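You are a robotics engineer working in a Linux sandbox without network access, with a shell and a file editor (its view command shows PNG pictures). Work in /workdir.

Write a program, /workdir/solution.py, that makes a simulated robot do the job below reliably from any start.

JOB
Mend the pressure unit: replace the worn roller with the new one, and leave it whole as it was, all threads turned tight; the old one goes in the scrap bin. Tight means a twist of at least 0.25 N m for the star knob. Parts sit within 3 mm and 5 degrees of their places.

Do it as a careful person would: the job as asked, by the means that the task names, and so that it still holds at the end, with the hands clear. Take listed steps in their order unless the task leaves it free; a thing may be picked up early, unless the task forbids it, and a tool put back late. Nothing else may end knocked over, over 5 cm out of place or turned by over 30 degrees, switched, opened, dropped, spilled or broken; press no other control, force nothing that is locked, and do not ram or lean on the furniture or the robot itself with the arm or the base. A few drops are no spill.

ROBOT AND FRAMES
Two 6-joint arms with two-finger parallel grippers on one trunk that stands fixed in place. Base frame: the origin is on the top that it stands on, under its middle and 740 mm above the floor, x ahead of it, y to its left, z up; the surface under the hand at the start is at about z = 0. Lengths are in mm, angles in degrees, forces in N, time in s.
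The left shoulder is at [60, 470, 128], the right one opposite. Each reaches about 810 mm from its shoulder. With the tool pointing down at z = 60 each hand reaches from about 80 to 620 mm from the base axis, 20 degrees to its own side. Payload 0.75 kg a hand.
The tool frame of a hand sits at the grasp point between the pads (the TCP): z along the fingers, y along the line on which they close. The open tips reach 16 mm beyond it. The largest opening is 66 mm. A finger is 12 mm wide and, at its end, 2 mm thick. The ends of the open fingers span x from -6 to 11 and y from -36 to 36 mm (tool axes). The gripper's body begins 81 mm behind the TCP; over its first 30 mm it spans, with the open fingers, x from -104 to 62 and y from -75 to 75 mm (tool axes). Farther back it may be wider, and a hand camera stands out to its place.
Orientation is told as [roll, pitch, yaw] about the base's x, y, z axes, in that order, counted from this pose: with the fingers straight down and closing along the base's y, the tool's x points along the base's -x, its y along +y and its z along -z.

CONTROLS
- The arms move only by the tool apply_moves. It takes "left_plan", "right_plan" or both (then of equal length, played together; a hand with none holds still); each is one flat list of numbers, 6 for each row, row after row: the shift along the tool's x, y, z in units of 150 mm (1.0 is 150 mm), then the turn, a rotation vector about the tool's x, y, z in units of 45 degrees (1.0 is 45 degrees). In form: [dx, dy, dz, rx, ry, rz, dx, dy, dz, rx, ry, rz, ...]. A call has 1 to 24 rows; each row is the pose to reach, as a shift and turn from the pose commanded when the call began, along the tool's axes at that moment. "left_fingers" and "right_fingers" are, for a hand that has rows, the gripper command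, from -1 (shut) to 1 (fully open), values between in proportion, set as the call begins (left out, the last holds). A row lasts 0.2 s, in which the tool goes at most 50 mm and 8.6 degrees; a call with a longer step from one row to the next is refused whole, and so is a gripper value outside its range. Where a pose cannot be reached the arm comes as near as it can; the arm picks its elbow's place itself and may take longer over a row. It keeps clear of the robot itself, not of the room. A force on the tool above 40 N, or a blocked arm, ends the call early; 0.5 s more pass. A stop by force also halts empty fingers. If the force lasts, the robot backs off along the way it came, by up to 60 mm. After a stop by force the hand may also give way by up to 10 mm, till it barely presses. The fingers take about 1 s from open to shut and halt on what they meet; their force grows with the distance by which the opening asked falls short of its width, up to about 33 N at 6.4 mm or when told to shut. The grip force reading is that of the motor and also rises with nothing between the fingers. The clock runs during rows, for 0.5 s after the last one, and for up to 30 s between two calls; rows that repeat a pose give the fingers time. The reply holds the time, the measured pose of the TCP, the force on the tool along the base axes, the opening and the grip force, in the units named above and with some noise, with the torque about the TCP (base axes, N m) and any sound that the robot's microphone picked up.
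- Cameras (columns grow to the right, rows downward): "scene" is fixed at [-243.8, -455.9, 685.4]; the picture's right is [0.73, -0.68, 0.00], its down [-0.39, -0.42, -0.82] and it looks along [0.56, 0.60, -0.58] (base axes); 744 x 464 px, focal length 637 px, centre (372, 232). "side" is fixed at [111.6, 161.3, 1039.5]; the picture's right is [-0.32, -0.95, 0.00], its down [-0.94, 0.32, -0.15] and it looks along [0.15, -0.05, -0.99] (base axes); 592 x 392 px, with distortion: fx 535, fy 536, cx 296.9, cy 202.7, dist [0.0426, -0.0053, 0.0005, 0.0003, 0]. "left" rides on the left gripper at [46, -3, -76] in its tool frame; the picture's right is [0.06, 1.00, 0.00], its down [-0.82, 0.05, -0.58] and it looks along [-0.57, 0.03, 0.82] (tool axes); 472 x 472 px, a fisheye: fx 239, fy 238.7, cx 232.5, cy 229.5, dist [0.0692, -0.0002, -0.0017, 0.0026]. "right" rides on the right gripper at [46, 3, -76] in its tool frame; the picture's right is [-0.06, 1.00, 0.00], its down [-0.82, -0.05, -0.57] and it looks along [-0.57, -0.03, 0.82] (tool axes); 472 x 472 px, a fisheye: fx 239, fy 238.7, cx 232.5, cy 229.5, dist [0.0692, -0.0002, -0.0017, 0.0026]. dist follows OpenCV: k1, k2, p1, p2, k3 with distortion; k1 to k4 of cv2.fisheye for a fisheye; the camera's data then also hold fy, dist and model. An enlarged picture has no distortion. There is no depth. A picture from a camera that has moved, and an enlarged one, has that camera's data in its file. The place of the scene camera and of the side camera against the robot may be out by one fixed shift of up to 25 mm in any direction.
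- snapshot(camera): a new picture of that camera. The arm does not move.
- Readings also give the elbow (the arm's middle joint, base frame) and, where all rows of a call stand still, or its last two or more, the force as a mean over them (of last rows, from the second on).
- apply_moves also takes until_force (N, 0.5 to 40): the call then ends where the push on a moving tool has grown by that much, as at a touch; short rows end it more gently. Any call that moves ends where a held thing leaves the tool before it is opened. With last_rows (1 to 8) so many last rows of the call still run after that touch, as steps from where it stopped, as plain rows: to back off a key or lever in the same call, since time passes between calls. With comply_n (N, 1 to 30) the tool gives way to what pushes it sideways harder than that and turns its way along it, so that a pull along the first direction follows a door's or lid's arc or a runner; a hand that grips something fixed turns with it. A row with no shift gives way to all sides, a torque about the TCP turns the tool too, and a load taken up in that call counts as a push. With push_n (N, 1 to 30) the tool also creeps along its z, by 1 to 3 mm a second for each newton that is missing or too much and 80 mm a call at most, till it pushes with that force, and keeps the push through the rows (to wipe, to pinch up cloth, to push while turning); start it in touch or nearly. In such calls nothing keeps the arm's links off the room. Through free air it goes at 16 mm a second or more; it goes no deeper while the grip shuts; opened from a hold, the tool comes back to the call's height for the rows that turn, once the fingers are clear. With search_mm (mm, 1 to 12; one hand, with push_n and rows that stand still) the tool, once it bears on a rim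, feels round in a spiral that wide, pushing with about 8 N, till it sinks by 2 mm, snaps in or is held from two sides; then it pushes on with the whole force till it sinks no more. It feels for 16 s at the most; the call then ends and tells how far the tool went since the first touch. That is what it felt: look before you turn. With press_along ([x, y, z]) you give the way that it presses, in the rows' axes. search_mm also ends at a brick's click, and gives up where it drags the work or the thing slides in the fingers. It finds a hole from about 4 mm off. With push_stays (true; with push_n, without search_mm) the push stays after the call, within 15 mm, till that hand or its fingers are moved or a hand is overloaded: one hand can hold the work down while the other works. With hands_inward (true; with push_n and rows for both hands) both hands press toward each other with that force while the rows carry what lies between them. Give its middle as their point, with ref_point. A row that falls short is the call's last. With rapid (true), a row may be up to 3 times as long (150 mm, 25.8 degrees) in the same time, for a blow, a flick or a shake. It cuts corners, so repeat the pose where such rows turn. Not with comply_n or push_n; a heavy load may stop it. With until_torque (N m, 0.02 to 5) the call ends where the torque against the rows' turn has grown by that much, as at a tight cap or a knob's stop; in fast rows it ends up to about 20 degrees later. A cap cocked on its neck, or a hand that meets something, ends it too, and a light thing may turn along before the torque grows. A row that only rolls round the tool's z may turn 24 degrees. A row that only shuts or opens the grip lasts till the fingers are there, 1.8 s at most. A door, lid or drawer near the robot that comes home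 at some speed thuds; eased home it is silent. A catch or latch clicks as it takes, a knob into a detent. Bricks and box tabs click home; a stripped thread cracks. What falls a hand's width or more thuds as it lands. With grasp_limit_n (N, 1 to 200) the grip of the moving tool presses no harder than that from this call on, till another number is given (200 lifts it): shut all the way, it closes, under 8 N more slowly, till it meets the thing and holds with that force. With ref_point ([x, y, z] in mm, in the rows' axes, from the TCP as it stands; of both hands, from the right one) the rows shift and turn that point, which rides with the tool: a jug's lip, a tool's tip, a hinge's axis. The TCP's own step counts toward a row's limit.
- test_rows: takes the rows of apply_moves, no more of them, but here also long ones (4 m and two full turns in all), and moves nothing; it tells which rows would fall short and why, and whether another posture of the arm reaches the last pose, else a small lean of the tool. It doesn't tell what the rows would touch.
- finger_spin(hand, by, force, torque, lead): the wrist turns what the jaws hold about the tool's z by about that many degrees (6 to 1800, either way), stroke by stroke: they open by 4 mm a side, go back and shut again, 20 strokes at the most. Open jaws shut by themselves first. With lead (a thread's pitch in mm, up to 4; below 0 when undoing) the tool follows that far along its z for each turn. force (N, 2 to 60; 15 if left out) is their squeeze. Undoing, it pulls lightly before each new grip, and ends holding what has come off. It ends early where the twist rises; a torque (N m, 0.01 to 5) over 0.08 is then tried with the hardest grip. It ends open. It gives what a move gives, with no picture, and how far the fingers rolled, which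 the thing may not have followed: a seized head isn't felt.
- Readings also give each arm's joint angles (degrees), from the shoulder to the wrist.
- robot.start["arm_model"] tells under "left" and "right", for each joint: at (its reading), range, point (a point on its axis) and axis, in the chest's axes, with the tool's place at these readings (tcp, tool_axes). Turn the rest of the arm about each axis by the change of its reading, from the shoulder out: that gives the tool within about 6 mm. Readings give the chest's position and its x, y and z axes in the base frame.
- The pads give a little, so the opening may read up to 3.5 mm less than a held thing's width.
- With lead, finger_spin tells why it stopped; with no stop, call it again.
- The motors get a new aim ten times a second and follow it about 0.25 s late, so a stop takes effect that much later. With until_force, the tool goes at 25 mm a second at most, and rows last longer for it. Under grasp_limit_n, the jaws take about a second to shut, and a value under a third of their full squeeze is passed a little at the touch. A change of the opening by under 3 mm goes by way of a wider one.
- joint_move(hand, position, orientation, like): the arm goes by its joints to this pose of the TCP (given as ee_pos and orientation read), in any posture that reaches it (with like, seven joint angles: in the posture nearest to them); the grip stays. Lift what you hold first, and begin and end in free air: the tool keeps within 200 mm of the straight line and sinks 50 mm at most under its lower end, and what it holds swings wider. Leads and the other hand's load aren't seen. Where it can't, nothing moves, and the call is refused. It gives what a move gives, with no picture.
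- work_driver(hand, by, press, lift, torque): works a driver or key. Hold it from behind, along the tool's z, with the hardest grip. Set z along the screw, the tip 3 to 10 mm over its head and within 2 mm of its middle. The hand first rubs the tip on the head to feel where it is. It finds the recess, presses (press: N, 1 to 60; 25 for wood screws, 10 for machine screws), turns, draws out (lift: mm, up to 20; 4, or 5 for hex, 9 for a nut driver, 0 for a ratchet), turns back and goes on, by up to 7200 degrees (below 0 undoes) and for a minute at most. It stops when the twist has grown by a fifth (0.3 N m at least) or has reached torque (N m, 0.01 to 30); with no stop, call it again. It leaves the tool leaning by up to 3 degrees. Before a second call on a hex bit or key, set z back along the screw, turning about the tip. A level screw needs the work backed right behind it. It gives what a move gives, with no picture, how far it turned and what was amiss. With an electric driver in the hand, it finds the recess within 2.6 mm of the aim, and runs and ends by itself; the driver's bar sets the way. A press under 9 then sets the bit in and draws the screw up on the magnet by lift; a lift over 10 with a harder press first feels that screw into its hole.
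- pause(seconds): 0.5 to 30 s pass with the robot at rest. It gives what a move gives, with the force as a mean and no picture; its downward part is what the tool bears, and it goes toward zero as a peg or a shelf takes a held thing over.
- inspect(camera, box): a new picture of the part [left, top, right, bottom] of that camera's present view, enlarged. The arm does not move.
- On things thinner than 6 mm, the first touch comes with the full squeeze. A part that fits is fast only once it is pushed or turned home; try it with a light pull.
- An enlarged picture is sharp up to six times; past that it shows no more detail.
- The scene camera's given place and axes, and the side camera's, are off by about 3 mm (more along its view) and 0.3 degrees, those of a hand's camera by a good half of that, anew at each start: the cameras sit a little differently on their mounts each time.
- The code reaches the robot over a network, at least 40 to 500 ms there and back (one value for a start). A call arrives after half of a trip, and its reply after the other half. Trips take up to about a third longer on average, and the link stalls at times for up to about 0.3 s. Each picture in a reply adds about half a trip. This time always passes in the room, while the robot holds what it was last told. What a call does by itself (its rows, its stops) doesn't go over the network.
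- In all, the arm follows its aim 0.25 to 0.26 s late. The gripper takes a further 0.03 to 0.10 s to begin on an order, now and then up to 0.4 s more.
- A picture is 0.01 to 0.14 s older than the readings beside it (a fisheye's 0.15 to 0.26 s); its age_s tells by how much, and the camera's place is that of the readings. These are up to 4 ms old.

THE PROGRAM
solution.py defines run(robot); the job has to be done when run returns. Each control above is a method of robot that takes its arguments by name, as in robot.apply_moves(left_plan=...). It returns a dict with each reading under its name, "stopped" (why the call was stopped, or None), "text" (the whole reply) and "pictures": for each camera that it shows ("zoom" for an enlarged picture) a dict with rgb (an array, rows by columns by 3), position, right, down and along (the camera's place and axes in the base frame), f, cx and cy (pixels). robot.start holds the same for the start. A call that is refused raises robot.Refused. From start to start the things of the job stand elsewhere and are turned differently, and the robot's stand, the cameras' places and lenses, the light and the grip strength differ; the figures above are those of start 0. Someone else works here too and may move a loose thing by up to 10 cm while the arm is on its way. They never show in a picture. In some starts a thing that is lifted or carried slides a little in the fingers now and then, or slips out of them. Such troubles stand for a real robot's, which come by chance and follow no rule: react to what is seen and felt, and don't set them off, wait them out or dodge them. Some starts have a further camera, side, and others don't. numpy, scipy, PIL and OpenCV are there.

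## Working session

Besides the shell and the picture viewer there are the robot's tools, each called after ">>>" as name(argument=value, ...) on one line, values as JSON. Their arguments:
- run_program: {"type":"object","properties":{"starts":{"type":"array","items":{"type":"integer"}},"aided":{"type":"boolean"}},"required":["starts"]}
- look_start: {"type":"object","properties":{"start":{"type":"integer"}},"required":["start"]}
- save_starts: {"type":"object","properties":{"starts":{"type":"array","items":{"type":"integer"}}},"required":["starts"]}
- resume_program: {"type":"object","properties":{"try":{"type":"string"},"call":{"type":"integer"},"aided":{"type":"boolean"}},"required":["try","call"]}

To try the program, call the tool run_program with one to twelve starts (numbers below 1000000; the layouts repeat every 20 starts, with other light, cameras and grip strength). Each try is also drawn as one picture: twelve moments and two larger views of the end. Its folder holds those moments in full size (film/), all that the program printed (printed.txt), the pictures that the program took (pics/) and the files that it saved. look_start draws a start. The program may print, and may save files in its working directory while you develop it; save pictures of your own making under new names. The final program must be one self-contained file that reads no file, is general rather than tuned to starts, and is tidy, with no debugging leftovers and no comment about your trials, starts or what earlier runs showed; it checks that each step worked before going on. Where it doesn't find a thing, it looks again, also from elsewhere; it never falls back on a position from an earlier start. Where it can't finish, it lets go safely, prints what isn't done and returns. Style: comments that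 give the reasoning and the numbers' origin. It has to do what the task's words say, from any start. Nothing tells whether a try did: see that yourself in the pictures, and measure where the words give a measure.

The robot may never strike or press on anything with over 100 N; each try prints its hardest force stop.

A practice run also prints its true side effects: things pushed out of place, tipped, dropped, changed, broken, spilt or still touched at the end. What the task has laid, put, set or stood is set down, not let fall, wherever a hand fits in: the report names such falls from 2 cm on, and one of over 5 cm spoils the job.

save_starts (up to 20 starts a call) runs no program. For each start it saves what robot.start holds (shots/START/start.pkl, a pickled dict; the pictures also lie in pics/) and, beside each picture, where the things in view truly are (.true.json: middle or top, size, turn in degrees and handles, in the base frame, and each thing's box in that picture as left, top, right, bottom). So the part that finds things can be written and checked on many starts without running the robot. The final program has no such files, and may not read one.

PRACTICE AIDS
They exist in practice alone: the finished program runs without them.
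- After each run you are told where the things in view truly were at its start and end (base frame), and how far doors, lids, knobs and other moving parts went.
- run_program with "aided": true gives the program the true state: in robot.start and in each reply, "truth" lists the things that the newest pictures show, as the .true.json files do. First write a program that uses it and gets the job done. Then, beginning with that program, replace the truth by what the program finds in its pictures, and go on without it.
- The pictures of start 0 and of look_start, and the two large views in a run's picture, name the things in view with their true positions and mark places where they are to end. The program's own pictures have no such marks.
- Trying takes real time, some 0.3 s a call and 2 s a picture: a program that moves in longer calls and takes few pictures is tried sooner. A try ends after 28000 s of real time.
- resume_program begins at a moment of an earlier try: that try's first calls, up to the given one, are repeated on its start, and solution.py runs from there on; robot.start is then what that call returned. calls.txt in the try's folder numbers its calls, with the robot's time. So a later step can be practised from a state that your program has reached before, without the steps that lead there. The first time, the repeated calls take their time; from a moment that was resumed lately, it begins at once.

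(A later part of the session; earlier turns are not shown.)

```bash
cd /workdir && cat src/20_view.py src/25_parts.py
```

```text
# ---------------------------------------------------------------- pictures

class View:
    """A hand camera's picture with the camera's true pose."""

    def __init__(self, picture, tool, mount, gap, table=(128.0, 128.0, 128.0)):
        self.picture, self.tool, self.mount, self.gap = picture, tool, mount, gap
        self.rgb = picture["rgb"].astype(np.float32)
        self.grey = self.rgb.mean(2)
        self.clear = self._clear_of_fingers()
        # Shade changes the light but not the tint: the logarithms of red / green and blue / green.
        soft = cv2.GaussianBlur(self.rgb, (0, 0), 0.8)
        self.tint, table_tint = (np.log((c[..., ::2] + 8) / (c[..., 1:2] + 8)) for c in (soft, np.array(table)))
        self.off_table = self.tint - table_tint
        self.light = soft.mean(2) / np.mean(table)

    @property
    def camera(self):
        return self.tool @ self.mount

    def pixels(self, points):
        """Where points of the room appear (cv2.fisheye's model)."""
        pic, P = self.picture, carry(inv(self.camera), points)
        off_axis = np.maximum(np.hypot(P[..., 0], P[..., 1]), 1e-9)
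        angle = np.arctan2(off_axis, P[..., 2])
        scale = angle * np.polyval(np.r_[pic["dist"][3::-1], 1], angle ** 2) / off_axis
        return np.stack([pic["f"] * P[..., 0] * scale + pic["cx"],
                         pic["fy"] * P[..., 1] * scale + pic["cy"]], -1)

    def _clear_of_fingers(self):
        """1 where the picture shows the room: not the fingers, not the lens's black corners."""
        pic = self.picture
        clear = np.zeros(self.grey.shape, np.uint8)
        cv2.circle(clear, (round(pic["cx"]), round(pic["cy"])), round(1.13 * pic["f"]), 1, -1)
        along = np.linspace(0, 1, 12)[:, None, None]
        tip = np.array([[-2, 0, 16], [9, 0, 16], [9, 3, 16], [-2, 3, 16]])
        root = np.array([[-17, 0, -75], [27, 0, -75], [27, 40, -75], [-17, 40, -75]])
        slide = np.array([[x, y, z] for x in (-17, 22) for y in (20, 45, 70) for z in (-42, -75)])
        for side in (-1, 1):
            for body in ((tip + along * (root - tip)).reshape(-1, 3), slide):
                body = (body + [0, self.gap / 2, 0]) * [1, side, 1]
                hull = cv2.convexHull(self.pixels(carry(self.tool, body)).astype(np.float32))
                cv2.fillConvexPoly(clear, hull.round().astype(np.int32), 0)
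        return cv2.erode(clear, np.ones((5, 5), np.uint8), borderValue=0).astype(np.float32)

    @staticmethod
    def sample(image, pixels):
        """The image's values at a 2-D array of pixel positions, 0 outside it."""
        where = np.clip(pixels, -9, 9999).astype(np.float32)
        return cv2.remap(image.astype(np.float32), where, None, cv2.INTER_LINEAR)

    def flat(self, image, grid):
        """The image's values at a grid of room points, and which of them are in view."""
        pixels = self.pixels(grid)
        return self.sample(image, pixels), self.sample(self.clear, pixels) > 0.99

    def across(self, points, ways):
        """Pixels of points on edges that run along ways, and the edges' normals in the picture."""
        at = self.pixels(points)
        tangent = unit_vector(self.pixels(points + 0.1 * ways) - at)
        return at, np.c_[-tangent[:, 1], tangent[:, 0]]


def search_lines(at, normals, reach):
    """Pixel positions across each edge, four to a pixel, up to reach px either way."""
    return at[:, None] + normals[:, None] * np.arange(-reach, reach + 0.01, 0.25)[:, None]


def slope_along(samples):
    """Change for each pixel along search lines, smoothed over about a pixel against the grain."""
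    return 4 * ndimage.gaussian_filter1d(samples, 3, axis=1, order=1)


def grid_at(centre, half, z, cell):
    """Points of a level square: rows run along x, columns along y."""
    half = np.broadcast_to(half, 2)
    x, y = (np.arange(-h, h + cell / 2, cell) + c for h, c in zip(half, centre))
    return np.stack(np.broadcast_arrays(x[:, None], y[None, :], float(z)), -1)


def blobs(mask, least):
    labels, count = ndimage.label(mask)
    sizes = np.bincount(labels.ravel(), minlength=count + 1)
    return [labels == i for i in np.argsort(-sizes) if i and sizes[i] >= least]


# How much each pixel looks like a thing, from 0 to 1. The limits lie between the things' tints,
# with room for the cameras' colour casts of about 0.07.

def red(view):
    return ramp(view.tint[..., 0], 0.3, 0.6) * ramp(view.tint[..., 1], -0.7, -0.4)


def blue(view):
    return ramp(view.tint[..., 1] - view.tint[..., 0], 0.2, 0.5)


def yellow(view):
    return ramp(view.tint[..., 1], -0.45, -0.8) * ramp(view.tint[..., 0], -0.1, 0.1)


def dark(view):
    return ramp(np.log(view.light + 0.01), 0.0, -1.4)


def brown(view):
    return ramp(np.abs(view.tint[..., 0] - 0.25), 0.5, 0.3) * dark(view)


def black(view):
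    """Glossy black: dark, or with a sheen that is dimmer and bluer than the table."""
    sheen = ramp(view.off_table[..., 1] - view.off_table[..., 0], 0.1, 0.25) * ramp(view.light, 1.1, 0.8)
    return ramp(np.abs(view.tint[..., 0] - view.tint[..., 1]), 0.45, 0.25) * np.maximum(dark(view), sheen)


def fit_mount(picture, tool, gap):
    """The camera's true place on the hand, from the outline of the open fingers in its picture."""
    axes = np.c_[picture["right"], picture["down"], picture["along"]]
    given = inv(tool) @ pose(picture["position"], Rotation.from_matrix(axes).as_matrix())
    outline = [((7.4, 0, 16), (-0.6, 0, 16), 8), ((-1.9, 0, 14), (-8.5, 0, -25), 14),
               ((15.9, 16, -20), (8.7, 3, 14), 14)]
    points, ways = [], []
    for side in (-1, 1):
        for a, b, count in outline:
            a, b = ((np.array(end) + [0, gap / 2, 0]) * [1, side, 1] for end in (a, b))
            points += list(np.linspace(a, b, count))
            ways += [side * unit_vector(b - a)] * count
    points, ways = np.array(points), np.array(ways)
    view = View(picture, pose(), given, gap)
    spread = np.array([3, 3, 3, 0.2, 0.2, 0.2])
    step = np.zeros(6)
    for reach in (16, 12, 8, 5, 3):
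        at, normal = view.across(points, ways)
        line = search_lines(at, normal, reach + 2)
        rise = slope_along(view.sample(view.grey ** (0.5 if reach > 3 else 1), line))[:, 8:-8]
        found = line[np.arange(len(line)), rise.argmax(1) + 8]

        def misses(step):
            view.mount = nudged(given, step)
            return np.r_[((view.pixels(points) - found) * normal).sum(1), 0.4 * step / spread]

        step = least_squares(misses, step, loss="cauchy", f_scale=reach / 5, x_scale=spread).x
        miss = np.abs(misses(step))
    return view.mount, np.mean(miss < 1) > 0.7


def find_spot(view, centre, diameter, bright, reach):
    """Pixel of the middle of a dark (or bright) round spot within reach mm of centre, or None."""
    cell = 0.4
    grid = grid_at(centre, reach + diameter, centre[2], cell)
    rgb, seen = view.flat(view.rgb, grid)
    level = np.log(rgb[..., 0] + 15) * (1 if bright else -1)
    size = round(1.5 * diameter / cell) | 1
    rise = cv2.morphologyEx(level, cv2.MORPH_TOPHAT, np.ones((size, size), np.uint8))
    area = np.pi * (diameter / 2 / cell) ** 2
    best = None
    for blob in blobs((rise > 0.4) & seen, 0.4 * area):
        away = ndimage.distance_transform_edt(~blob) * cell
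        ring, core = (away > 0.8) & (away < 2.0), ndimage.binary_erosion(blob, iterations=4)
        if not core.any() or not seen[away < 2].all():
            continue
        inside, outside = np.median(rgb[core, 0]), np.median(rgb[ring, 0])
        share = (rgb[..., 0] - outside) / (inside - outside + 1e-6)
        weight = np.clip((share - 0.3) / 0.4, 0, 1) * (away < 1.2)
        if not 0.7 < weight.sum() / area < 1.6 or np.mean(share[ring] > 0.5) > 0.03:
            continue
        axes = np.linalg.eigvalsh(np.cov(grid[..., :2].reshape(-1, 2).T, aweights=weight.ravel()))
        middle = np.average(grid.reshape(-1, 3), 0, weight.ravel())
        solid = weight.sum() * cell ** 2 / (4 * np.pi * np.sqrt(axes.prod()))
        off = norm(middle - centre)
        if axes[1] < 2 * axes[0] and solid > 0.93 and off < reach and (best is None or off < best[0]):
            best = off, middle
    return None if best is None else view.pixels(best[1])


def guess_units(view):
    """Rough poses of the assembled unit: two blue halves of the plate, the dark knob between."""
    cell = 2.0
    grid = grid_at(view.camera[:2, 3], 330, KNOB_SEAT, cell)
    likeness, seen = view.flat(blue(view), grid)
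    halves = blobs((likeness > 0.7) & seen, 400 / cell ** 2)[:6]
    guesses = []
    for a, b in itertools.combinations_with_replacement(halves, 2):
        middle, sides, angle = cv2.minAreaRect(grid[a | b][:, :2].astype(np.float32))
        if 110 < max(sides) < 150 and 22 < min(sides) < 45:
            yaw = angle + 90 * (sides[0] < sides[1])
            rims = [[[s * PIN_X + x, y, ROLLER_SEAT + ROLLER_H] for x in (-6, 0, 6) for y in (-22, 22)]
                    for s in (1, -1)]
            ahead, behind = view.flat(view.rgb, carry(upright(middle, 0, yaw), rims))[0].mean((1, 2))
            guesses.append(upright(middle, 0, yaw if ahead < behind else yaw + 180))
    return guesses


# ---------------------------------------------------------------- parts

def lathe(profile, count=72):
    """Rings of a round body from (radius, height of its six lobes, z), bottom to top."""
    angle = np.linspace(0, 2 * np.pi, count, endpoint=False)[:, None]
    return np.array([(r + lobe * np.cos(6 * angle)) * np.c_[np.cos(angle), np.sin(angle), 0 * angle] + UP * z
                     for r, lobe, z in profile])


def block(half):
    """Rings of a box, with a point every 3 mm or so."""
    corners = np.array([[1, -1, 0], [1, 1, 0], [-1, 1, 0], [-1, -1, 0], [1, -1, 0]]) * half
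    ring = np.concatenate([np.linspace(a, b, round(norm(b - a) / 3), endpoint=False)
                           for a, b in zip(corners, corners[1:])])
    return np.array([ring * scale + UP * z * half[2] for scale, z in ((0, -1), (1, -1), (1, 0), (1, 1), (0, 1))])


class Part:
    """A loose thing, and where it was seen last. Its frame lies in its middle, z along its bore.

    twins are the turns that leave it looking the same, rests the poses in which it can lie on the
    table (the proper one first), grip the tool's place on it, and width what the fingers then hold.
    """

    def __init__(self, name, rings, colour, twins, rests, grip=(0, 0, 0), width=0.0):
        self.name, self.rings, self.colour, self.width = name, rings, colour, width
        self.twins, self.rests, self.grip = np.array(twins), rests, pose(grip, DOWN)
        self.pose = None
        after = np.roll(rings, -1, 1)
        self.faces = np.stack([rings[:-1], after[:-1], after[1:], rings[1:]], 2)
        self.normals = np.cross(after[1:] - rings[:-1], rings[1:] - after[:-1])
        self.radius = norm(rings[..., :2], axis=-1).max()

    def twin_near(self, T, other):
        """Of the poses that look like T, the one turned most like other."""
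        twins = T @ self.twins
        return twins[(twins[:, :3, :3] * other[:3, :3]).sum((1, 2)).argmax()]

    def facing(self, view, T):
        eye = carry(inv(T), view.camera[:3, 3])
        return ((eye - self.faces.mean(2)) * self.normals).sum(-1) > 0

    def cover(self, view, T):
        """The pixels that the part covers at pose T."""
        mask = np.zeros(view.grey.shape, np.uint8)
        for face in (16 * view.pixels(carry(T, self.faces[self.facing(view, T)]))).round().astype(np.int32):
            cv2.fillConvexPoly(mask, face, 1, shift=4)
        return mask

    def outline(self, view, T):
        """Points of the part on its outline, their outward normals in the picture, and the share in view.

        An edge is on the outline if just one of its two faces is turned to the camera
        and no other piece of the part lies behind it.
        """
        front, rings = self.facing(view, T).astype(int), self.rings
        points, ways = [], []
        for a, b, sign in ((rings[1:-1], np.roll(rings, -1, 1)[1:-1], front[1:] - front[:-1]),
                           (rings[:-1], rings[1:], np.roll(front, 1, 1) - front)):
            points.append((a + b)[sign != 0] / 2)
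            ways.append((unit_vector(b - a) * sign[..., None])[sign != 0])
        points, ways = np.concatenate(points), np.concatenate(ways)
        at, normals = view.across(carry(T, points), ways @ T[:3, :3].T)
        outer = view.sample(self.cover(view, T), (at + 2.5 * normals)[None])[0] < 0.5
        keep = outer & (view.sample(view.clear, at[None])[0] > 0.99)
        return points[keep], normals[keep], keep.sum() / max(outer.sum(), 1)

    def fit(self, view, guess, spread, frame=None, reach=10):
        """Move the outline onto the part's edges, which lie within reach px in the picture.

        spread tells how far the guess may be off, along and about the axes of frame.
        Gives the pose and the share of the outline in view that lies within a pixel of such an edge.
        """
        frame = pose(guess[:3, 3]) if frame is None else frame
        likeness, colour = self.colour(view), np.sqrt(view.rgb)

        def posed(z):
            return frame @ nudged(pose(), z * spread) @ inv(frame) @ guess

        z, share = np.zeros(6), 0.0
        for reach in (reach, reach, reach / 2, 3, 2):
            points, normals, in_view = self.outline(view, posed(z))
            if in_view < 0.25:
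                return guess, 0.0
            # The steepest change of colour places an edge; it counts if the part's own colour
            # lies 2 px (9 samples) inside it and not outside.
            line = search_lines(view.pixels(carry(posed(z), points)), normals, reach + 3)
            steep = norm(slope_along(view.sample(colour, line)), axis=-1) * view.sample(view.clear, line)
            like = ndimage.uniform_filter1d(view.sample(likeness, line), 5, axis=1)
            score = steep[:, 12:-12] * (like[:, 3:-21] - like[:, 21:-3])
            used = score.max(1) > 0.08
            found = line[np.arange(len(line)), score.argmax(1) + 12][used]

            def misses(z):
                off = ((view.pixels(carry(posed(z), points[used])) - found) * normals[used]).sum(1)
                return np.r_[off / (1 + (3 * off / reach) ** 2) ** 0.4, 2 * z]     # strays count little

            fit = least_squares(misses, z, method="lm", xtol=1e-3)
            z, share = fit.x, np.sum(np.abs(fit.fun[:-6]) < 0.63) / len(points)
        return posed(z), share

    def search(self, view, others):
        """The part's pose wherever and however it lies on the table in this view, or None.

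        Patches of its colour and size are compared with its outline in each pose of rest. The
        drawings on the leaflet fail this: cast onto the table, they have another size and shape.
        """
        cell, level = 2.0, self.rests[0][2, 3]
        grid = grid_at(view.camera[:2, 3], 330, level, cell)
        likeness, seen = view.flat(self.colour(view) * (others == 0), grid)
        bare = view.flat(Table.bare(view), grid)[0]
        mask = ndimage.binary_fill_holes(ndimage.binary_closing((likeness > 0.5) & seen, iterations=2))
        area = cv2.contourArea(self.rings[len(self.rings) // 2, :, :2].astype(np.float32)) / cell ** 2
        best, best_share = None, GOOD_FIT
        for blob in [b for b in blobs(ndimage.binary_opening(mask, iterations=2), 0.5 * area) if b.sum() < 4 * area][:8]:
            middle, around = grid[blob].mean(0), ndimage.distance_transform_edt(~blob) * cell
            if bare[(around > 6) & (around < 16)].mean() < 0.25:
                continue
            near = np.ix_((around < 40).any(1), (around < 40).any(0))
            for rest in self.rests:
                guesses = []
                for yaw in range(0, 360, 15):
                    guess = upright(middle, 0, yaw) @ rest
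                    if any(np.allclose(self.twin_near(guess, T)[:3, :3], T[:3, :3], atol=0.01) for _, T in guesses):
                        continue
                    for _ in range(2):
                        cover = (view.flat(self.cover(view, guess), grid[near])[0] > 0.5) & seen[near]
                        guess = pose(middle - grid[near][cover].mean(0)) @ guess if cover.any() else guess
                    guesses.append(((cover & blob[near]).sum() / (cover | blob[near]).sum(), guess))
                overlap, guess = max(guesses, key=lambda pair: pair[0])
                if overlap > 0.6:
                    T, share = self.fit(view, guess, ON_TABLE)
                    share -= 0.02 * abs(T[2, 3] - rest[2, 3]) + 0.05 * (rest is not self.rests[0])
                    if share > best_share:
                        best, best_share = T, share
        return best


GOOD_FIT = 0.6      # a true outline has 0.7 to 1 of its length on edges, a wrong one under a half
ON_TABLE = np.array([15, 15, 3, 1.5, 1.5, 20.0])    # how far a standing part may be from a guess
IN_HAND = np.array([5, 1, 6, 2, 8, 4.0])            # and a held one, in the tool's axes


def make_parts():
    """Knob, plate, worn roller, new roller and bin; the shapes are fitted to close pictures."""
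    def spins(step):
        return [turned(z=angle) for angle in range(0, 360, step)]

    def either_end(twins):
        return twins + [twin @ turned(x=180) for twin in twins]

    # The knob is held on the wrist's axis, its tips 4.5 mm above the hub's end. Tipped over, it lies
    # on its hub and two lobes (50 degrees), on its rim or on its top.
    star = [(0, 0, -12.5), (9, 0, -12.5), (9, 0, -2.7), (18, 2, -2.7), (18.9, 2.05, -1.7),
            (18.9, 2.05, 4), (18.9, 2.05, 10), (17, 2, 12), (0, 0, 12.5)]
    rests = [raised(turned(x=tip), z) for tip, z in ((0, 12.5), (50, 15), (90, 18.2), (180, 12.5))]
    knob = Part("star knob", lathe(star), black, spins(60), rests, (0, 0, 8), KNOB_FLATS)
    # On the plate the tips stay 1.5 mm above its underside, so that it can be laid down.
    plate = Part("bridge plate", block(PLATE_HALF), blue, either_end(spins(180)), [raised(pose(), 5)],
                 (PADS[0], 0, 12.5), 2 * PLATE_HALF[1])
    tyre = lathe([(0, 0, -22.5), (26.5, 0, -21.5), *((ROLLER_R, 0, z) for z in range(-20, 21, 5)),
                  (26.5, 0, 21.5), (0, 0, 22.5)])
    rests = [raised(pose(), ROLLER_H / 2), raised(turned(x=90), ROLLER_R)]
    worn, new = (Part(name, tyre, colour, either_end(spins(5)), rests, (PADS[0], 0, 6), 2 * ROLLER_R)
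                 for name, colour in (("worn roller", brown), ("new roller", red)))
    return knob, plate, worn, new, Part("scrap bin", block(BIN_HALF), yellow, spins(180), [raised(pose(), 25)])


class Table:
    """How high things may stand on the table: where a camera sees bare table, its ray is free."""

    CELL = 5.0
    LEVELS = (200, 150, 110, 90, 70, 50, 30, 15, 0)

    def __init__(self):
        self.grid = grid_at((300, 0), (450, 600), 0, self.CELL)
        self.seen = np.full(self.grid.shape[:2], 300.0)

    def cells(self, points):
        index = np.rint((points[..., :2] - self.grid[0, 0, :2]) / self.CELL).astype(int)
        return tuple(np.clip(index[..., k], 0, self.seen.shape[k] - 1) for k in (0, 1))

    def distance(self, point):
        return norm(self.grid[..., :2] - point[:2], axis=-1)

    @staticmethod
    def bare(view):
        """Wide stretches of the table's colour; the leaflet's drawings hold small ones."""
        like = (norm(view.off_table - [0.01, -0.015], axis=-1) < 0.09) & (view.light > 0.5) & (view.light < 1.6)
        like = cv2.morphologyEx(cv2.medianBlur(like.astype(np.uint8), 5), cv2.MORPH_OPEN, np.ones((7, 7), np.uint8))
        return sum(blobs(like, 9000), np.zeros(like.shape))

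    def add(self, view):
        bare, eye = self.bare(view), view.camera[:3, 3]
        for level in self.LEVELS:
            free, seen = view.flat(bare, self.grid + UP * level)
            steep = self.distance(eye) < 1.7 * (eye[2] - level)     # flatter rays than 30 degrees are vague
            self.seen[(free > 0.99) & seen & steep & (self.seen > level)] = level

    def footprint(self, points):
        mask = np.zeros(self.seen.shape, np.uint8)
        hull = cv2.convexHull(np.stack(self.cells(points.reshape(-1, 3))[::-1], -1).astype(np.int32))
        return cv2.fillConvexPoly(mask, hull, 1) > 0

    def heights(self, solids, without=()):
        """The heights seen, with known solids (point sets) put in and others left out."""
        heights = self.seen.copy()
        for points in without:
            heights[ndimage.binary_dilation(self.footprint(points), iterations=3)] = 0
        for points in solids:
            heights = np.maximum(heights, self.footprint(points) * points[..., 2].max())
        return heights
```

```bash
cd /workdir && cat dev/hooks.py dev/mk.py dev/lg.py dev/x1.py dev/ed.py; ls runs; python3 dev/lg.py 010_start0 x
```

```text
# ======== DEV HOOKS
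import pickle as _pk, time as _time, traceback as _tb, base64 as _b64, zlib as _zl
np.set_printoptions(precision=1,suppress=True,linewidth=220,floatmode='fixed')
_log=open('log.txt','w'); _views=open('views.pkl','wb'); _S={'n':0,'v':0,'job':None,'truth':{},'t':0,'d':0}
def LOG(*a): print(*a,file=_log,flush=True)
def rpy(T): return Rotation.from_matrix(T[:3,:3]@DOWN).as_euler('xyz',degrees=True)
def PS(T): return 'None' if T is None else f'{T[:3,3]} z{np.degrees(T[:3,2])} yaw {yaw_of(T):.1f}'
class Spy:
    def __init__(s,r): s.r=r; s.start=r.start; s.Refused=r.Refused
    def __getattr__(s,n):
        def f(**k):
            _S['n']+=1; _S['call']=n+' '+str({a:(len(b)//6 if a.endswith('plan') else np.round(b,2).tolist() if not isinstance(b,str) else b) for a,b in k.items() if a not in('like','hand')}).replace("'",'').replace('left_','').replace('right_','')
            r=getattr(s.r,n)(**k)
            for t in r.get('truth',[]):
                if 'centre' in t:
                    v=(t['centre'],t['yaw'],t['tilt'])
                    if _S['truth'].get(t['name'],v)!=v: LOG('      TRUTH',t['name'],*v)
                    _S['truth'][t['name']]=v
            return r
        return f
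_take=Arm.take
def take(s,r):
    _take(s,r); k=s.side; _S['t']=r['time_s']
    extra=[l for l in r['text'].split('\n') if not l.startswith(('left_','right_','time_s','chest','left joints','right joints'))]
    LOG(f"#{_S['n']} {r['time_s']} {k[0]} {_S.get('call','').replace('apply_moves ','')} -> {s.tool[:3,3]} {rpy(s.tool)} F{np.array(s.force)} Tz {s.twist} gap {s.gap}",*extra)
    if r.get('stopped') or any('ound' in l or 'hear' in l for l in extra): LOG('!!',_S['n'],*extra)
    return r
Arm.take=take
_look=Arm.look
def look(s):
    v=_look(s); _S['v']+=1; v.n=_S['v']-1; LOG(f"#{_S['n']} view {v.n}")
    _pk.dump(dict(side=s.side,pic=v.picture,tool=v.tool,mount=v.mount,gap=v.gap,table=s.table_colour,truth=dict(_S['truth']),call=_S['n'],unit=_S['job'].survey.unit,poses={p.name:p.pose for p in _S['job'].parts}),_views); _views.flush()
    return v
Arm.look=look
_up=Survey.update
def up(s,arm,view,*a,**k):
    b=inv(s.unit)@arm.tool; _S['spots']=''; r=_up(s,arm,view,*a,**k); LOG('  . update v',view.n,r,_S['spots'],step_to(b,inv(s.unit)@arm.tool),'unit',s.place,'in unit',(inv(s.unit)@arm.tool)[:3,3])
    _pk.dump(dict(fix=view.n,tool=view.tool,unit=s.unit),_views); _views.flush()
    return r
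Survey.update=up
_fs=find_spot
def find_spot(*a):
    r=_fs(*a); _S['spots']+='-' if r is None else 'x'; return r
_fit=Part.fit
def fit(s,view,guess,*a,**k):
    T,sh=_fit(s,view,guess,*a,**k); LOG(f'  . fit v {view.n} {s.name} {sh:.2f}',step_to(guess,T),PS(T),'in hand',(inv(view.tool)@T)[:3,3],'true',_S['truth'].get(s.name,''))
    _pk.dump(dict(fit=view.n,name=s.name,guess=guess,T=T,share=sh,a=a,k=k),_views)
    return T,sh
Part.fit=fit
def _wrap(C,n):
    f=getattr(C,n)
    def g(s,*a,**k):
        d=lambda x: getattr(x,'name',None) or getattr(x,'side',None) or (f'{x[:3,3]}' if getattr(x,'shape',0)==(4,4) else 'view' if isinstance(x,View) else ' '.join(map(d,x)) if isinstance(x,tuple) else f'{x:.2f}' if isinstance(x,float) else getattr(x,'__name__',None) or str(x))
        LOG('>'*(_S['d']+1),n,*map(d,a),f"#{_S['n']} t{_S['t']}"); _S['d']+=1
        try:
            r=f(s,*a,**k)
            if r is not None and not isinstance(r,View): LOG('<'*_S['d'],n,d(r))
            return r
        except (Retry,Stuck) as e:
            if not hasattr(e,'told'): e.told=1; LOG('!!',_S['n'],n,repr(e))
            raise
        finally: _S['d']-=1
    setattr(C,n,g)
for C in (Bench,Job):
    for n,f in list(vars(C).items()):
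        if callable(f) and not isinstance(f,staticmethod) and n not in ('__init__','nearest_arm','heights','look','seat','off_seat','on_unit','work_pose','as_held','steps','see_unit','check_held','spot','travel','choose','in_bin'): _wrap(C,n)
for n in ('push','settle'): _wrap(Arm,n)
def _state(job):
    P=list(job.parts)
    return dict(n=_S['n'],arms=[{**{k:getattr(a,k) for k in ('error','aim','mount','table_colour','held','drag')},'L':{k and P.index(k):v for k,v in a.leads.items()},'part':P.index(a.part) if a.part else None} for a in job.arms],
        survey=dict(place=job.survey.place,cov=job.survey.cov,seen_from=job.survey.seen_from),seen=job.table.seen.astype(np.int16),poses=[p.pose for p in P],busy=[a in job.busy for a in job.arms],fitter=job.arms.index(job.fitter) if job.fitter else None)
def CHECK(name): _pk.dump(_state(_S['job']),open(f'state_{name}.pkl','wb')); LOG('CHECK',name,_S['n'],_S['t'])
def RESTORE(job,blob):
    st=_pk.loads(_zl.decompress(_b64.b64decode(blob))); _S['n']=st['n']
    for a,d in zip(job.arms,st['arms']): l=d.pop('lead',None); vars(a).update(d); a.leads={None:l} if l is not None else {None if k is None else job.parts[k]:v for k,v in d['L'].items()}; a.part=None if d['part'] is None else job.parts[d['part']]
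    vars(job.survey).update(st['survey']); job.table.seen=st['seen'].astype(float); job.fitter=job.arms[st['fitter']]
    for p,T in zip(job.parts,st['poses']): p.pose=T
    job.busy={a for a,b in zip(job.arms,st['busy']) if b}
_RESUME=None
_ji=Job.__init__
def ji(s,robot):
    _S['job']=s; _ji(s,robot)
    if _RESUME: RESTORE(s,_RESUME[1])
Job.__init__=ji
_steps=Job.steps
def steps(s):
    out=[]
    for i,st in enumerate(_steps(s)):
        if _RESUME and i<_RESUME[0]: continue
        def mk(i,f):
            def g():
                if i not in _S: _S[i]=1; CHECK(i)
                return f()
            return g
        out.append(tuple(mk(i,x) if callable(x) else x for x in st) if isinstance(st,tuple) else mk(i,st))
    return out
Job.steps=steps
_run=run
def run(robot):
    try: _run(Spy(robot))
    except Exception: LOG('!! CRASH',_tb.format_exc()); print(_tb.format_exc()[-300:])
    CHECK('end'); print('calls',_S['n'],'t',_S['t'],'cpu',round(_time.process_time()))
"""mk.py [run checkpoint [extra.py]]: dev solution"""
import sys,glob,zlib,base64,pickle
core=''.join(open(f).read() for f in sorted(glob.glob('/workdir/src/*.py'))); open('/workdir/dev/core.py','w').write(core)
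s=core+open('/workdir/dev/hooks.py').read()
if len(sys.argv)>2:
    b=open(f'/workdir/runs/{sys.argv[1]}/state_{sys.argv[2]}.pkl','rb').read(); print('resume at call',pickle.loads(b)['n'])
    s+=f"\n_RESUME=({sys.argv[2] if sys.argv[2].isdigit() else 99},{base64.b64encode(zlib.compress(b))!r})\n"
if len(sys.argv) in (2,4): s+=open(sys.argv[-1]).read()
open('/workdir/solution.py','w').write(s); compile(s,'s','exec')
"""lg.py run [depth] [from to]: log digest"""
import sys,re,glob
for f in sorted(glob.glob(f'/workdir/runs/{sys.argv[1]}/log.txt')):
    print('=====',f.split('/')[-2]); mode=sys.argv[2] if len(sys.argv)>2 else '!'; a,b=map(int,sys.argv[3:5]) if len(sys.argv)>3 else (0,9999); n=0
    for l in open(f):
        m=re.match(r'#(\d+)',l)
        if m: n=int(m[1])
        if not a<=n<=b: continue
        l=re.sub(r' +',' ',l.rstrip()).replace('[ ','[').replace('.0,',',').replace('.0]',']'); d=len(re.match(r'[<>]*',l)[0]); D=int((re.findall(r'\d',mode) or [0])[0])
        if l.startswith('!!') or 'Error' in l or 'Refused:' in l or 0<d<=D or 'c' in mode and l.startswith('#') and ' view ' not in l or 'f' in mode and l.startswith(' . fit') or 'u' in mode and l.startswith(' . up') or 't' in mode and 'TRUTH' in l or 'k' in mode and 'TRUTH star' in l or 'x' in mode and l.startswith('X'): print(l[:220])
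def _run(robot):
    J=Job(robot); A=J.fitter; K=J.knob
    seat=J.work_pose(K)@inv(K.grip)
    A.push(raised(seat,-3)@inv(A.held),1.5,4)
    for i in range(8):
        J.see_unit(J.check_held(A)); h=J.off_seat(K)[1]; LOG('X height',h,A.q)
        a=-168-A.q[5]
        if h>1.9: A.roll(a,PITCH*a/360)
        else:
            while A.q[5]>-160:
                A.roll(-6,PITCH*-6/360,pace=3)
                if abs(A.twist)>0.25: break
            if abs(A.twist)>0.25: break
        J.let_go(A,0); J.grip_knob(138)
    a=A.aim
    for d in (0,1,2,3,4,5,6,8,10):
        A.send([a@turned(z=d)]*3)
        if abs(A.twist)>1.2: break
    J.let_go(A)
    def probe(tag):
        for dz in (40,-40,40,-40):
            A.move(raised(A.tool,dz),pace=10,gain=0); LOG('X',tag,dz,(A.solve(A.aim,A.q)-A.q)*10)
    probe('plain'); A.reset_aim(); probe('joint_move')
    for dz in (10,-10):
        A.move(raised(A.tool,dz),gain=0)
        try: A.send([raised(A.aim,-dz*k/3) for k in range(1,9)],until_force=0.5)
        except Retry: pass
        probe(f'stop{dz}')
import glob
def rep(a,b,n=1):
    hits=[f for f in sorted(glob.glob('/workdir/src/*.py')) if a in open(f).read()]
    assert len(hits)==1 and (n==0 or open(hits[0]).read().count(a)==n),(a,hits,[open(h).read().count(a) for h in hits])
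    s=open(hits[0]).read(); open(hits[0],'w').write(s.replace(a,b))
def between(a,b,new):
    hits=[f for f in sorted(glob.glob('/workdir/src/*.py')) if a in open(f).read()]; assert len(hits)==1,(a,hits)
    s=open(hits[0]).read(); assert s.count(a)==1,a; i=s.index(a); j=s.index(b,i+len(a)) if b else len(s); open(hits[0],'w').write(s[:i]+new+s[j:])
002_start0
003_start0
003_start1
003_start10
003_start2
004_start0
005_start0
005_start1
006_start0
006_start10
006_start5
007_start0
007_start16
007_start2
008_start0
008_start2
009_start0
009_start16
009_start18
009_start2
010_start0
===== 010_start0
X height 6.368209563166147 [47.6 14.2 93.6 4.5 73.2 140]
X height 5.298706190487948 [47.7 14.2 93.7 4.5 73.1 132.3]
X height 4.361212678703083 [47.7 14.4 93.7 4.5 73.1 132.3]
X height 3.235072041937727 [47.7 14.8 93.3 4.4 73.6 131.7]
X height 2.236498591331923 [47.7 14.4 94.2 4.3 72.4 132.5]
X height 1.2719980017261037 [47.6 14.5 94.1 4.6 72.3 132.6]
X height 0.10993723309316294 [47.5 14.3 94.6 4.6 71.7 136.1]
X plain 40 [-0.6 -19.4 -10.2 -0.6 3.7 -0.8]
X plain -40 [-1.8 -4.1 2.6 0.8 -4.6 -2.9]
X plain 40 [-0.8 -20.9 -7.4 1.5 1.9 -1.2]
X plain -40 [-1.2 -2.4 0.2 0.2 -0.4 -1]
X joint_move 40 [0.3 -20.5 -9.9 -0.6 3.0 1]
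X joint_move -40 [-0.7 -2.3 -1.5 0.9 1.8 -0.4]
X joint_move 40 [0.4 -19.0 -14.2 0.2 7.9 1.5]
X joint_move -40 [-1.4 -1.9 -0.8 0.1 -0.0 -0.1]
!! 505 stopped in row 2 (left hand): the force on the tool changed by as much as was asked; the commanded pose now lies on the row's line, as far along as the tool got
X stop10 40 [0.5 -2.3 -17.1 1.0 13.1 3.2]
X stop10 -40 [-0.1 12.3 -5.6 -1.0 7.2 4.2]
X stop10 40 [0.8 0.5 -21.6 -0.5 17.0 3.9]
X stop10 -40 [2.1 11.1 -4.0 -1.1 7.4 6.7]
!! 511 stopped in row 2 (left hand): the force on the tool changed by as much as was asked; the commanded pose now lies on the row's line, as far along as the tool got
X stop-10 40 [2.5 0.4 -21.1 -0.7 13.1 3.7]
X stop-10 -40 [0.4 10.1 -6.6 -1.5 4.2 4]
X stop-10 40 [3.0 4.1 -20.3 -2.5 12.4 4.1]
X stop-10 -40 [1.7 9.0 -7.5 -2.4 9.0 5.2]
```

```bash
cd /workdir && python3 dev/lg.py 010_start0 ck 345 385 | cut -c1-170; echo ...; python3 dev/lg.py 010_start0 ck 455 495 | cut -c1-170
```

```text
===== 010_start0
#346 612.5 l {plan: 3} -> [330.8 152.0 110.1] [-0.0 -0.0 88.6] F[3.8 -4.8 6.6] Tz -0.06 gap 35.4
#347 614.0 l {plan: 3} -> [330.8 151.9 110.1] [0.2 -0.2 88.6] F[-10.5 11.1 1] Tz 0.01 gap 35.4
#348 615.5 l {plan: 3} -> [330.8 151.9 110] [0.2 -0.2 88.6] F[2.6 -0.8 17] Tz -0.01 gap 35.4
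 TRUTH star knob [330, 150, 102] -38.0 0
#350 621.0 l {plan: 19} -> [330.8 151.9 109] [-0.0 -0.4 140.8] F[-5.1 5.6 4.4] Tz 0.07 gap 35.4
#351 622.1 l {plan: 1} -> [330.9 151.9 109] [-0.0 -0.5 140.8] F[2.3 -2.8 4.7] Tz -0.02 gap 35.4
#352 623.8 l {plan: 2, fingers: 1.0} -> [331.2 151.7 108.8] [-0.0 -0.3 140.8] F[3.1 -2.7 2.4] Tz -0.02 gap 65.9
#353 628.4 l {plan: 19} -> [331.7 151.2 108.7] [0.1 -0.0 80.9] F[-0.8 1.0 -0.3] Tz -0.05 gap 65.9
#355 630.3 l {plan: 2} -> [330.9 152.7 109.1] [0.4 -0.3 80.9] F[0.4 0.3 -4.9] Tz 0.0 gap 65.9
#356 631.6 l {plan: 2} -> [331.1 152.5 109.4] [0.3 -0.3 81] F[2.5 -1.6 -1.1] Tz -0.05 gap 65.9
#357 632.9 l {plan: 2} -> [331.3 152.1 109.6] [0.1 -0.2 80.8] F[2.1 -0.6 -0.3] Tz 0.05 gap 65.9
#358 634.2 l {plan: 2} -> [331.2 152.0 109.6] [0.1 -0.2 80.8] F[1.1 -1.4 0.3] Tz 0.07 gap 65.9
#359 636.0 l {plan: 2, fingers: -1.0} -> [330.8 151.5 109.5] [0.1 -0.2 80.8] F[2.2 -1.6 1.5] Tz -0.04 gap 35.2
 TRUTH star knob [330, 150, 101] 22.0 0
#361 641.5 l {plan: 19} -> [331.2 151.4 108.3] [-0.0 -0.3 140.9] F[-3.2 4.4 5.2] Tz 0.05 gap 35.2
#362 642.6 l {plan: 1} -> [331.2 151.5 108.3] [-0.0 -0.3 140.9] F[3.2 -3.0 4.9] Tz -0.01 gap 35.2
#363 644.6 l {plan: 2, fingers: 1.0} -> [331.4 151.2 108.2] [-0.0 -0.2 140.9] F[2.8 -3.3 2.4] Tz -0.01 gap 66.2
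#364 649.1 l {plan: 18} -> [331.2 150.8 108.4] [0.1 -0.0 80.7] F[-0.4 0.1 -0.6] Tz -0.05 gap 66.2
#366 650.9 l {plan: 2} -> [330.5 151.8 108.3] [0.4 -0.3 80.8] F[0.1 -0.3 -4.3] Tz 0.03 gap 66.2
#367 652.8 l {plan: 2, fingers: -1.0} -> [330.9 151.8 108.6] [0.2 -0.3 80.9] F[3.3 -4.0 0.5] Tz -0.04 gap 35.5
 TRUTH star knob [330, 150, 100] 82.0 0
#369 658.2 l {plan: 19} -> [331.0 151.6 107.5] [-0.1 -0.6 140.6] F[-5.1 2.9 4.6] Tz 0.1 gap 35.5
#370 659.3 l {plan: 1} -> [331.0 151.7 107.5] [-0.0 -0.6 140.6] F[-2.3 1.8 0] Tz 0.05 gap 35.5
#371 660.9 l {plan: 2, fingers: 1.0} -> [331.3 151.5 107.8] [-0.1 -0.5 140.6] F[-5.0 4.6 -3.4] Tz 0.02 gap 66.2
#372 665.6 l {plan: 19} -> [332.3 151.1 108] [0.2 -0.2 80.9] F[1.3 -1.5 1.3] Tz -0.02 gap 66.2
#374 667.5 l {plan: 2} -> [331.2 150.9 108.4] [0.2 -0.3 80.8] F[-0.5 -0.1 -1.4] Tz 0.08 gap 66.2
#375 668.9 l {plan: 2} -> [330.2 152.0 107.1] [0.6 -0.7 80.3] F[-4.5 3.0 0] Tz 0.06 gap 66.2
#376 670.8 l {plan: 2, fingers: -1.0} -> [331.1 152.0 107] [0.6 -0.7 80.3] F[-4.1 3.7 -0.4] Tz 0.05 gap 35.2
 TRUTH star knob [330, 150, 99] 142.0 0
#378 676.0 l {plan: 18} -> [330.7 151.9 105.8] [-0.4 -1.1 140.6] F[-5.9 4.9 2.6] Tz 0.1 gap 35.2
#379 677.1 l {plan: 1} -> [330.7 151.9 105.8] [-0.3 -1.2 140.6] F[2.9 -3.6 3.4] Tz 0.02 gap 35.2
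#380 678.8 l {plan: 2, fingers: 1.0} -> [330.7 152.0 105.8] [-0.4 -1.1 140.6] F[3.4 -3.0 1.1] Tz -0.01 gap 66.1
#381 683.5 l {plan: 19} -> [331.0 151.2 105.7] [0.6 -0.7 81.1] F[0.4 0.7 -1.4] Tz -0.02 gap 66.1
#383 685.5 l {plan: 2} -> [331.1 151.3 104.3] [-0.0 -0.3 81.1] F[8.0 -8.7 0.8] Tz -0.02 gap 66.1
#384 686.8 l {plan: 2} -> [330.9 151.5 104.8] [-0.0 -0.3 81.1] F[2.7 -3.3 -4.1] Tz 0.05 gap 66.1
#385 688.1 l {plan: 2} -> [330.6 151.6 105.4] [-0.0 -0.3 81.1] F[1.7 -4.3 -4.2] Tz 0.03 gap 66.1
...
===== 010_start0
#455 820.6 l {plan: 5} -> [331.4 152.0 104.4] [-0.1 0.1 67.7] F[-6.2 7.6 2] Tz 0.08 gap 35.3
 TRUTH star knob [330, 150, 97] -117.0 0
#456 822.4 l {plan: 5} -> [331.5 152.1 104.3] [-0.1 0.1 61.8] F[-6.5 5.6 4.4] Tz 0.08 gap 35.3
 TRUTH star knob [330, 150, 97] -122.0 0
#457 824.4 l {plan: 5} -> [331.5 152.1 104.4] [-0.1 0.1 56.1] F[-6.4 7.3 2.1] Tz 0.08 gap 35.3
 TRUTH star knob [330, 150, 97] -128.0 0
#458 826.3 l {plan: 5} -> [331.6 152.0 104.2] [-0.1 0.1 50.3] F[-8.4 8.2 4] Tz 0.06 gap 35.3
 TRUTH star knob [330, 150, 97] -134.0 0
#459 828.2 l {plan: 5} -> [331.7 152.0 104.3] [-0.1 0.0 44.5] F[-4.6 5.1 4.5] Tz 0.13 gap 35.3
 TRUTH star knob [330, 150, 97] -140.0 0
#460 830.1 l {plan: 5} -> [331.7 151.8 104.1] [0.2 0.0 38.6] F[-10.3 11.4 2] Tz 0.09 gap 35.3
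 TRUTH star knob [330, 150, 97] -146.0 0
#461 832.0 l {plan: 5} -> [331.8 151.8 104.1] [0.3 0.1 32.6] F[-9.9 8.8 1.5] Tz 0.09 gap 35.3
 TRUTH star knob [330, 150, 97] -152.0 0
#462 833.9 l {plan: 5} -> [331.9 151.5 104.1] [0.4 0.2 26.9] F[-8.3 9.1 1.3] Tz 0.1 gap 35.3
 TRUTH star knob [330, 150, 97] -157.0 0
#463 835.8 l {plan: 5} -> [332.0 151.4 104] [0.5 0.2 21.3] F[-4.7 4.2 4.8] Tz 0.07 gap 35.3
 TRUTH star knob [330, 150, 97] -163.0 0
#464 837.7 l {plan: 5} -> [332.0 151.4 104] [0.5 0.3 15.5] F[-5.1 6.7 2.9] Tz 0.08 gap 35.3
 TRUTH star knob [330, 150, 97] -169.0 0
#465 839.6 l {plan: 5} -> [332.0 151.3 104] [0.4 0.4 9.8] F[-6.2 7.4 1.8] Tz 0.12 gap 35.3
 TRUTH star knob [330, 150, 97] -175.0 0
#466 841.5 l {plan: 5} -> [331.9 151.2 104] [0.4 0.4 3.9] F[-8.7 8.8 3.1] Tz 0.09 gap 35.3
 TRUTH star knob [330, 150, 97] 179.0 0
#467 843.4 l {plan: 5} -> [332.1 151.1 103.9] [0.5 0.5 -2] F[-7.6 6.7 1.8] Tz 0.09 gap 35.3
 TRUTH star knob [330, 150, 97] 173.0 0
#468 845.3 l {plan: 5} -> [332.1 151.0 103.8] [0.6 0.9 -7.9] F[-10.9 9.7 2.4] Tz 0.1 gap 35.3
 TRUTH star knob [330, 150, 97] 168.0 0
#469 847.2 l {plan: 5} -> [332.1 151.0 103.8] [0.5 1.0 -13.7] F[-9.5 6.9 1] Tz 0.11 gap 35.3
 TRUTH star knob [330, 150, 97] 162.0 0
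#470 849.0 l {plan: 5} -> [332.0 151.1 103.7] [0.5 1.1 -19.6] F[-2.3 2.4 6.3] Tz 0.04 gap 35.3
 TRUTH star knob [330, 150, 97] 156.0 0
#471 850.8 l {plan: 5} -> [331.9 151.0 103.7] [0.4 1.3 -25.4] F[-7.2 7.8 2.3] Tz 0.05 gap 35.3
 TRUTH star knob [330, 150, 97] 150.0 0
#472 852.8 l {plan: 5} -> [331.9 150.9 103.6] [0.4 1.4 -31.1] F[-7.5 7.3 2.3] Tz 0.15 gap 35.3
 TRUTH star knob [330, 150, 97] 144.0 0
#473 854.7 l {plan: 5} -> [331.9 150.9 103.6] [0.3 1.5 -37.1] F[-4.6 2.7 7.6] Tz 0.05 gap 35.3
 TRUTH star knob [330, 150, 97] 139.0 0
#474 856.5 l {plan: 5} -> [331.8 150.7 103.5] [0.3 1.6 -42.8] F[-9.8 8.9 4.4] Tz 0.12 gap 35.3
 TRUTH star knob [330, 150, 97] 133.0 0
#475 858.4 l {plan: 5} -> [331.8 150.8 103.5] [0.1 1.9 -48.8] F[-8.0 6.7 2.2] Tz 0.04 gap 35.3
 TRUTH star knob [330, 150, 97] 127.0 0
#476 860.2 l {plan: 5} -> [331.8 150.6 103.4] [-0.0 2.1 -54.7] F[-8.7 9.3 2.4] Tz 0.06 gap 35.3
 TRUTH star knob [330, 150, 97] 121.0 0
#477 862.1 l {plan: 5} -> [331.8 150.6 103.4] [-0.2 2.1 -60.5] F[-1.2 -0.1 6.9] Tz 0.08 gap 35.3
 TRUTH star knob [330, 150, 97] 115.0 0
#478 864.0 l {plan: 5} -> [331.7 150.6 103.3] [-0.4 2.2 -66.2] F[-2.9 2.3 4.1] Tz 0.07 gap 35.3
 TRUTH star knob [330, 150, 96] 110.0 0
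#479 865.9 l {plan: 5} -> [331.7 150.6 103.4] [-0.6 2.2 -71.7] F[-7.7 6.9 1.4] Tz 0.1 gap 35.3
 TRUTH star knob [330, 150, 96] 104.0 0
#480 867.8 l {plan: 5} -> [331.6 150.5 103.3] [-0.7 2.2 -77.1] F[-5.1 6.0 3.7] Tz 0.18 gap 35.3
 TRUTH star knob [330, 150, 96] 99.0 0
#481 869.7 l {plan: 5} -> [331.5 150.4 103.2] [-1.0 2.1 -82.5] F[-5.6 4.7 4.1] Tz 0.2 gap 35.3
 TRUTH star knob [330, 150, 96] 95.0 0
#482 871.6 l {plan: 5} -> [331.4 150.3 103.1] [-1.3 2.2 -87] F[-9.2 9.0 1] Tz 0.36 gap 35.3
 TRUTH star knob [330, 150, 96] 94.0 0
#483 873.1 l {plan: 3} -> [331.4 150.3 103.1] [-1.3 2.2 -87.4] F[-8.6 7.9 2.7] Tz 0.28 gap 35.3
#484 874.5 l {plan: 3} -> [331.4 150.3 103] [-1.3 2.2 -87.9] F[-3.9 2.5 8.1] Tz 0.4 gap 35.3
 TRUTH star knob [330, 150, 96] 93.0 0
#485 876.0 l {plan: 3} -> [331.4 150.3 103] [-1.3 2.2 -88.9] F[-3.9 3.2 7.5] Tz 0.42 gap 35.3
 TRUTH star knob [330, 150, 96] 92.0 0
#486 877.5 l {plan: 3} -> [331.4 150.3 103] [-1.4 2.1 -89.9] F[-2.8 3.5 7.5] Tz 0.41 gap 35.3
 TRUTH star knob [330, 150, 96] 91.0 0
#487 879.0 l {plan: 3} -> [331.4 150.3 103] [-1.4 2.1 -90.7] F[-3.0 2.4 10.3] Tz 0.43 gap 35.3
 TRUTH star knob [330, 150, 96] 90.0 0
#488 880.5 l {plan: 3} -> [331.4 150.3 103] [-1.4 2.1 -91.5] F[0.6 -0.5 10.2] Tz 0.46 gap 35.3
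 TRUTH star knob [330, 150, 96] 89.0 0
#489 882.0 l {plan: 3} -> [331.4 150.3 103] [-1.5 2.0 -92.5] F[1.3 -2.7 11.7] Tz 0.49 gap 35.3
 TRUTH star knob [330, 150, 96] 87.0 0
#490 883.4 l {plan: 3} -> [331.4 150.3 103] [-1.6 1.8 -94.4] F[-0.1 -1.6 12.6] Tz 0.46 gap 35.3
 TRUTH star knob [330, 150, 96] 86.0 0
#491 884.9 l {plan: 3} -> [331.4 150.3 103] [-1.7 1.7 -96.1] F[-5.8 5.3 6] Tz 0.62 gap 35.3
#492 885.9 l {plan: 1} -> [331.4 150.3 103.1] [-1.7 1.8 -96.4] F[-3.2 3.1 -0.4] Tz 0.04 gap 35.3
#493 887.7 l {plan: 2, fingers: 1.0} -> [331.5 150.4 103.4] [-1.7 1.8 -95.9] F[-2.3 2.3 -3.7] Tz 0.01 gap 66.0
#494 890.0 l {plan: 7} -> [333.1 149.1 150] [-1.6 1.6 -95.9] F[-1.7 1.6 -5.8] Tz 0.01 gap 66.0
#495 892.2 l {plan: 7} -> [332.6 149.6 190.5] [-1.6 1.4 -95.8] F[-0.9 1.4 -6] Tz 0.02 gap 66.0
```

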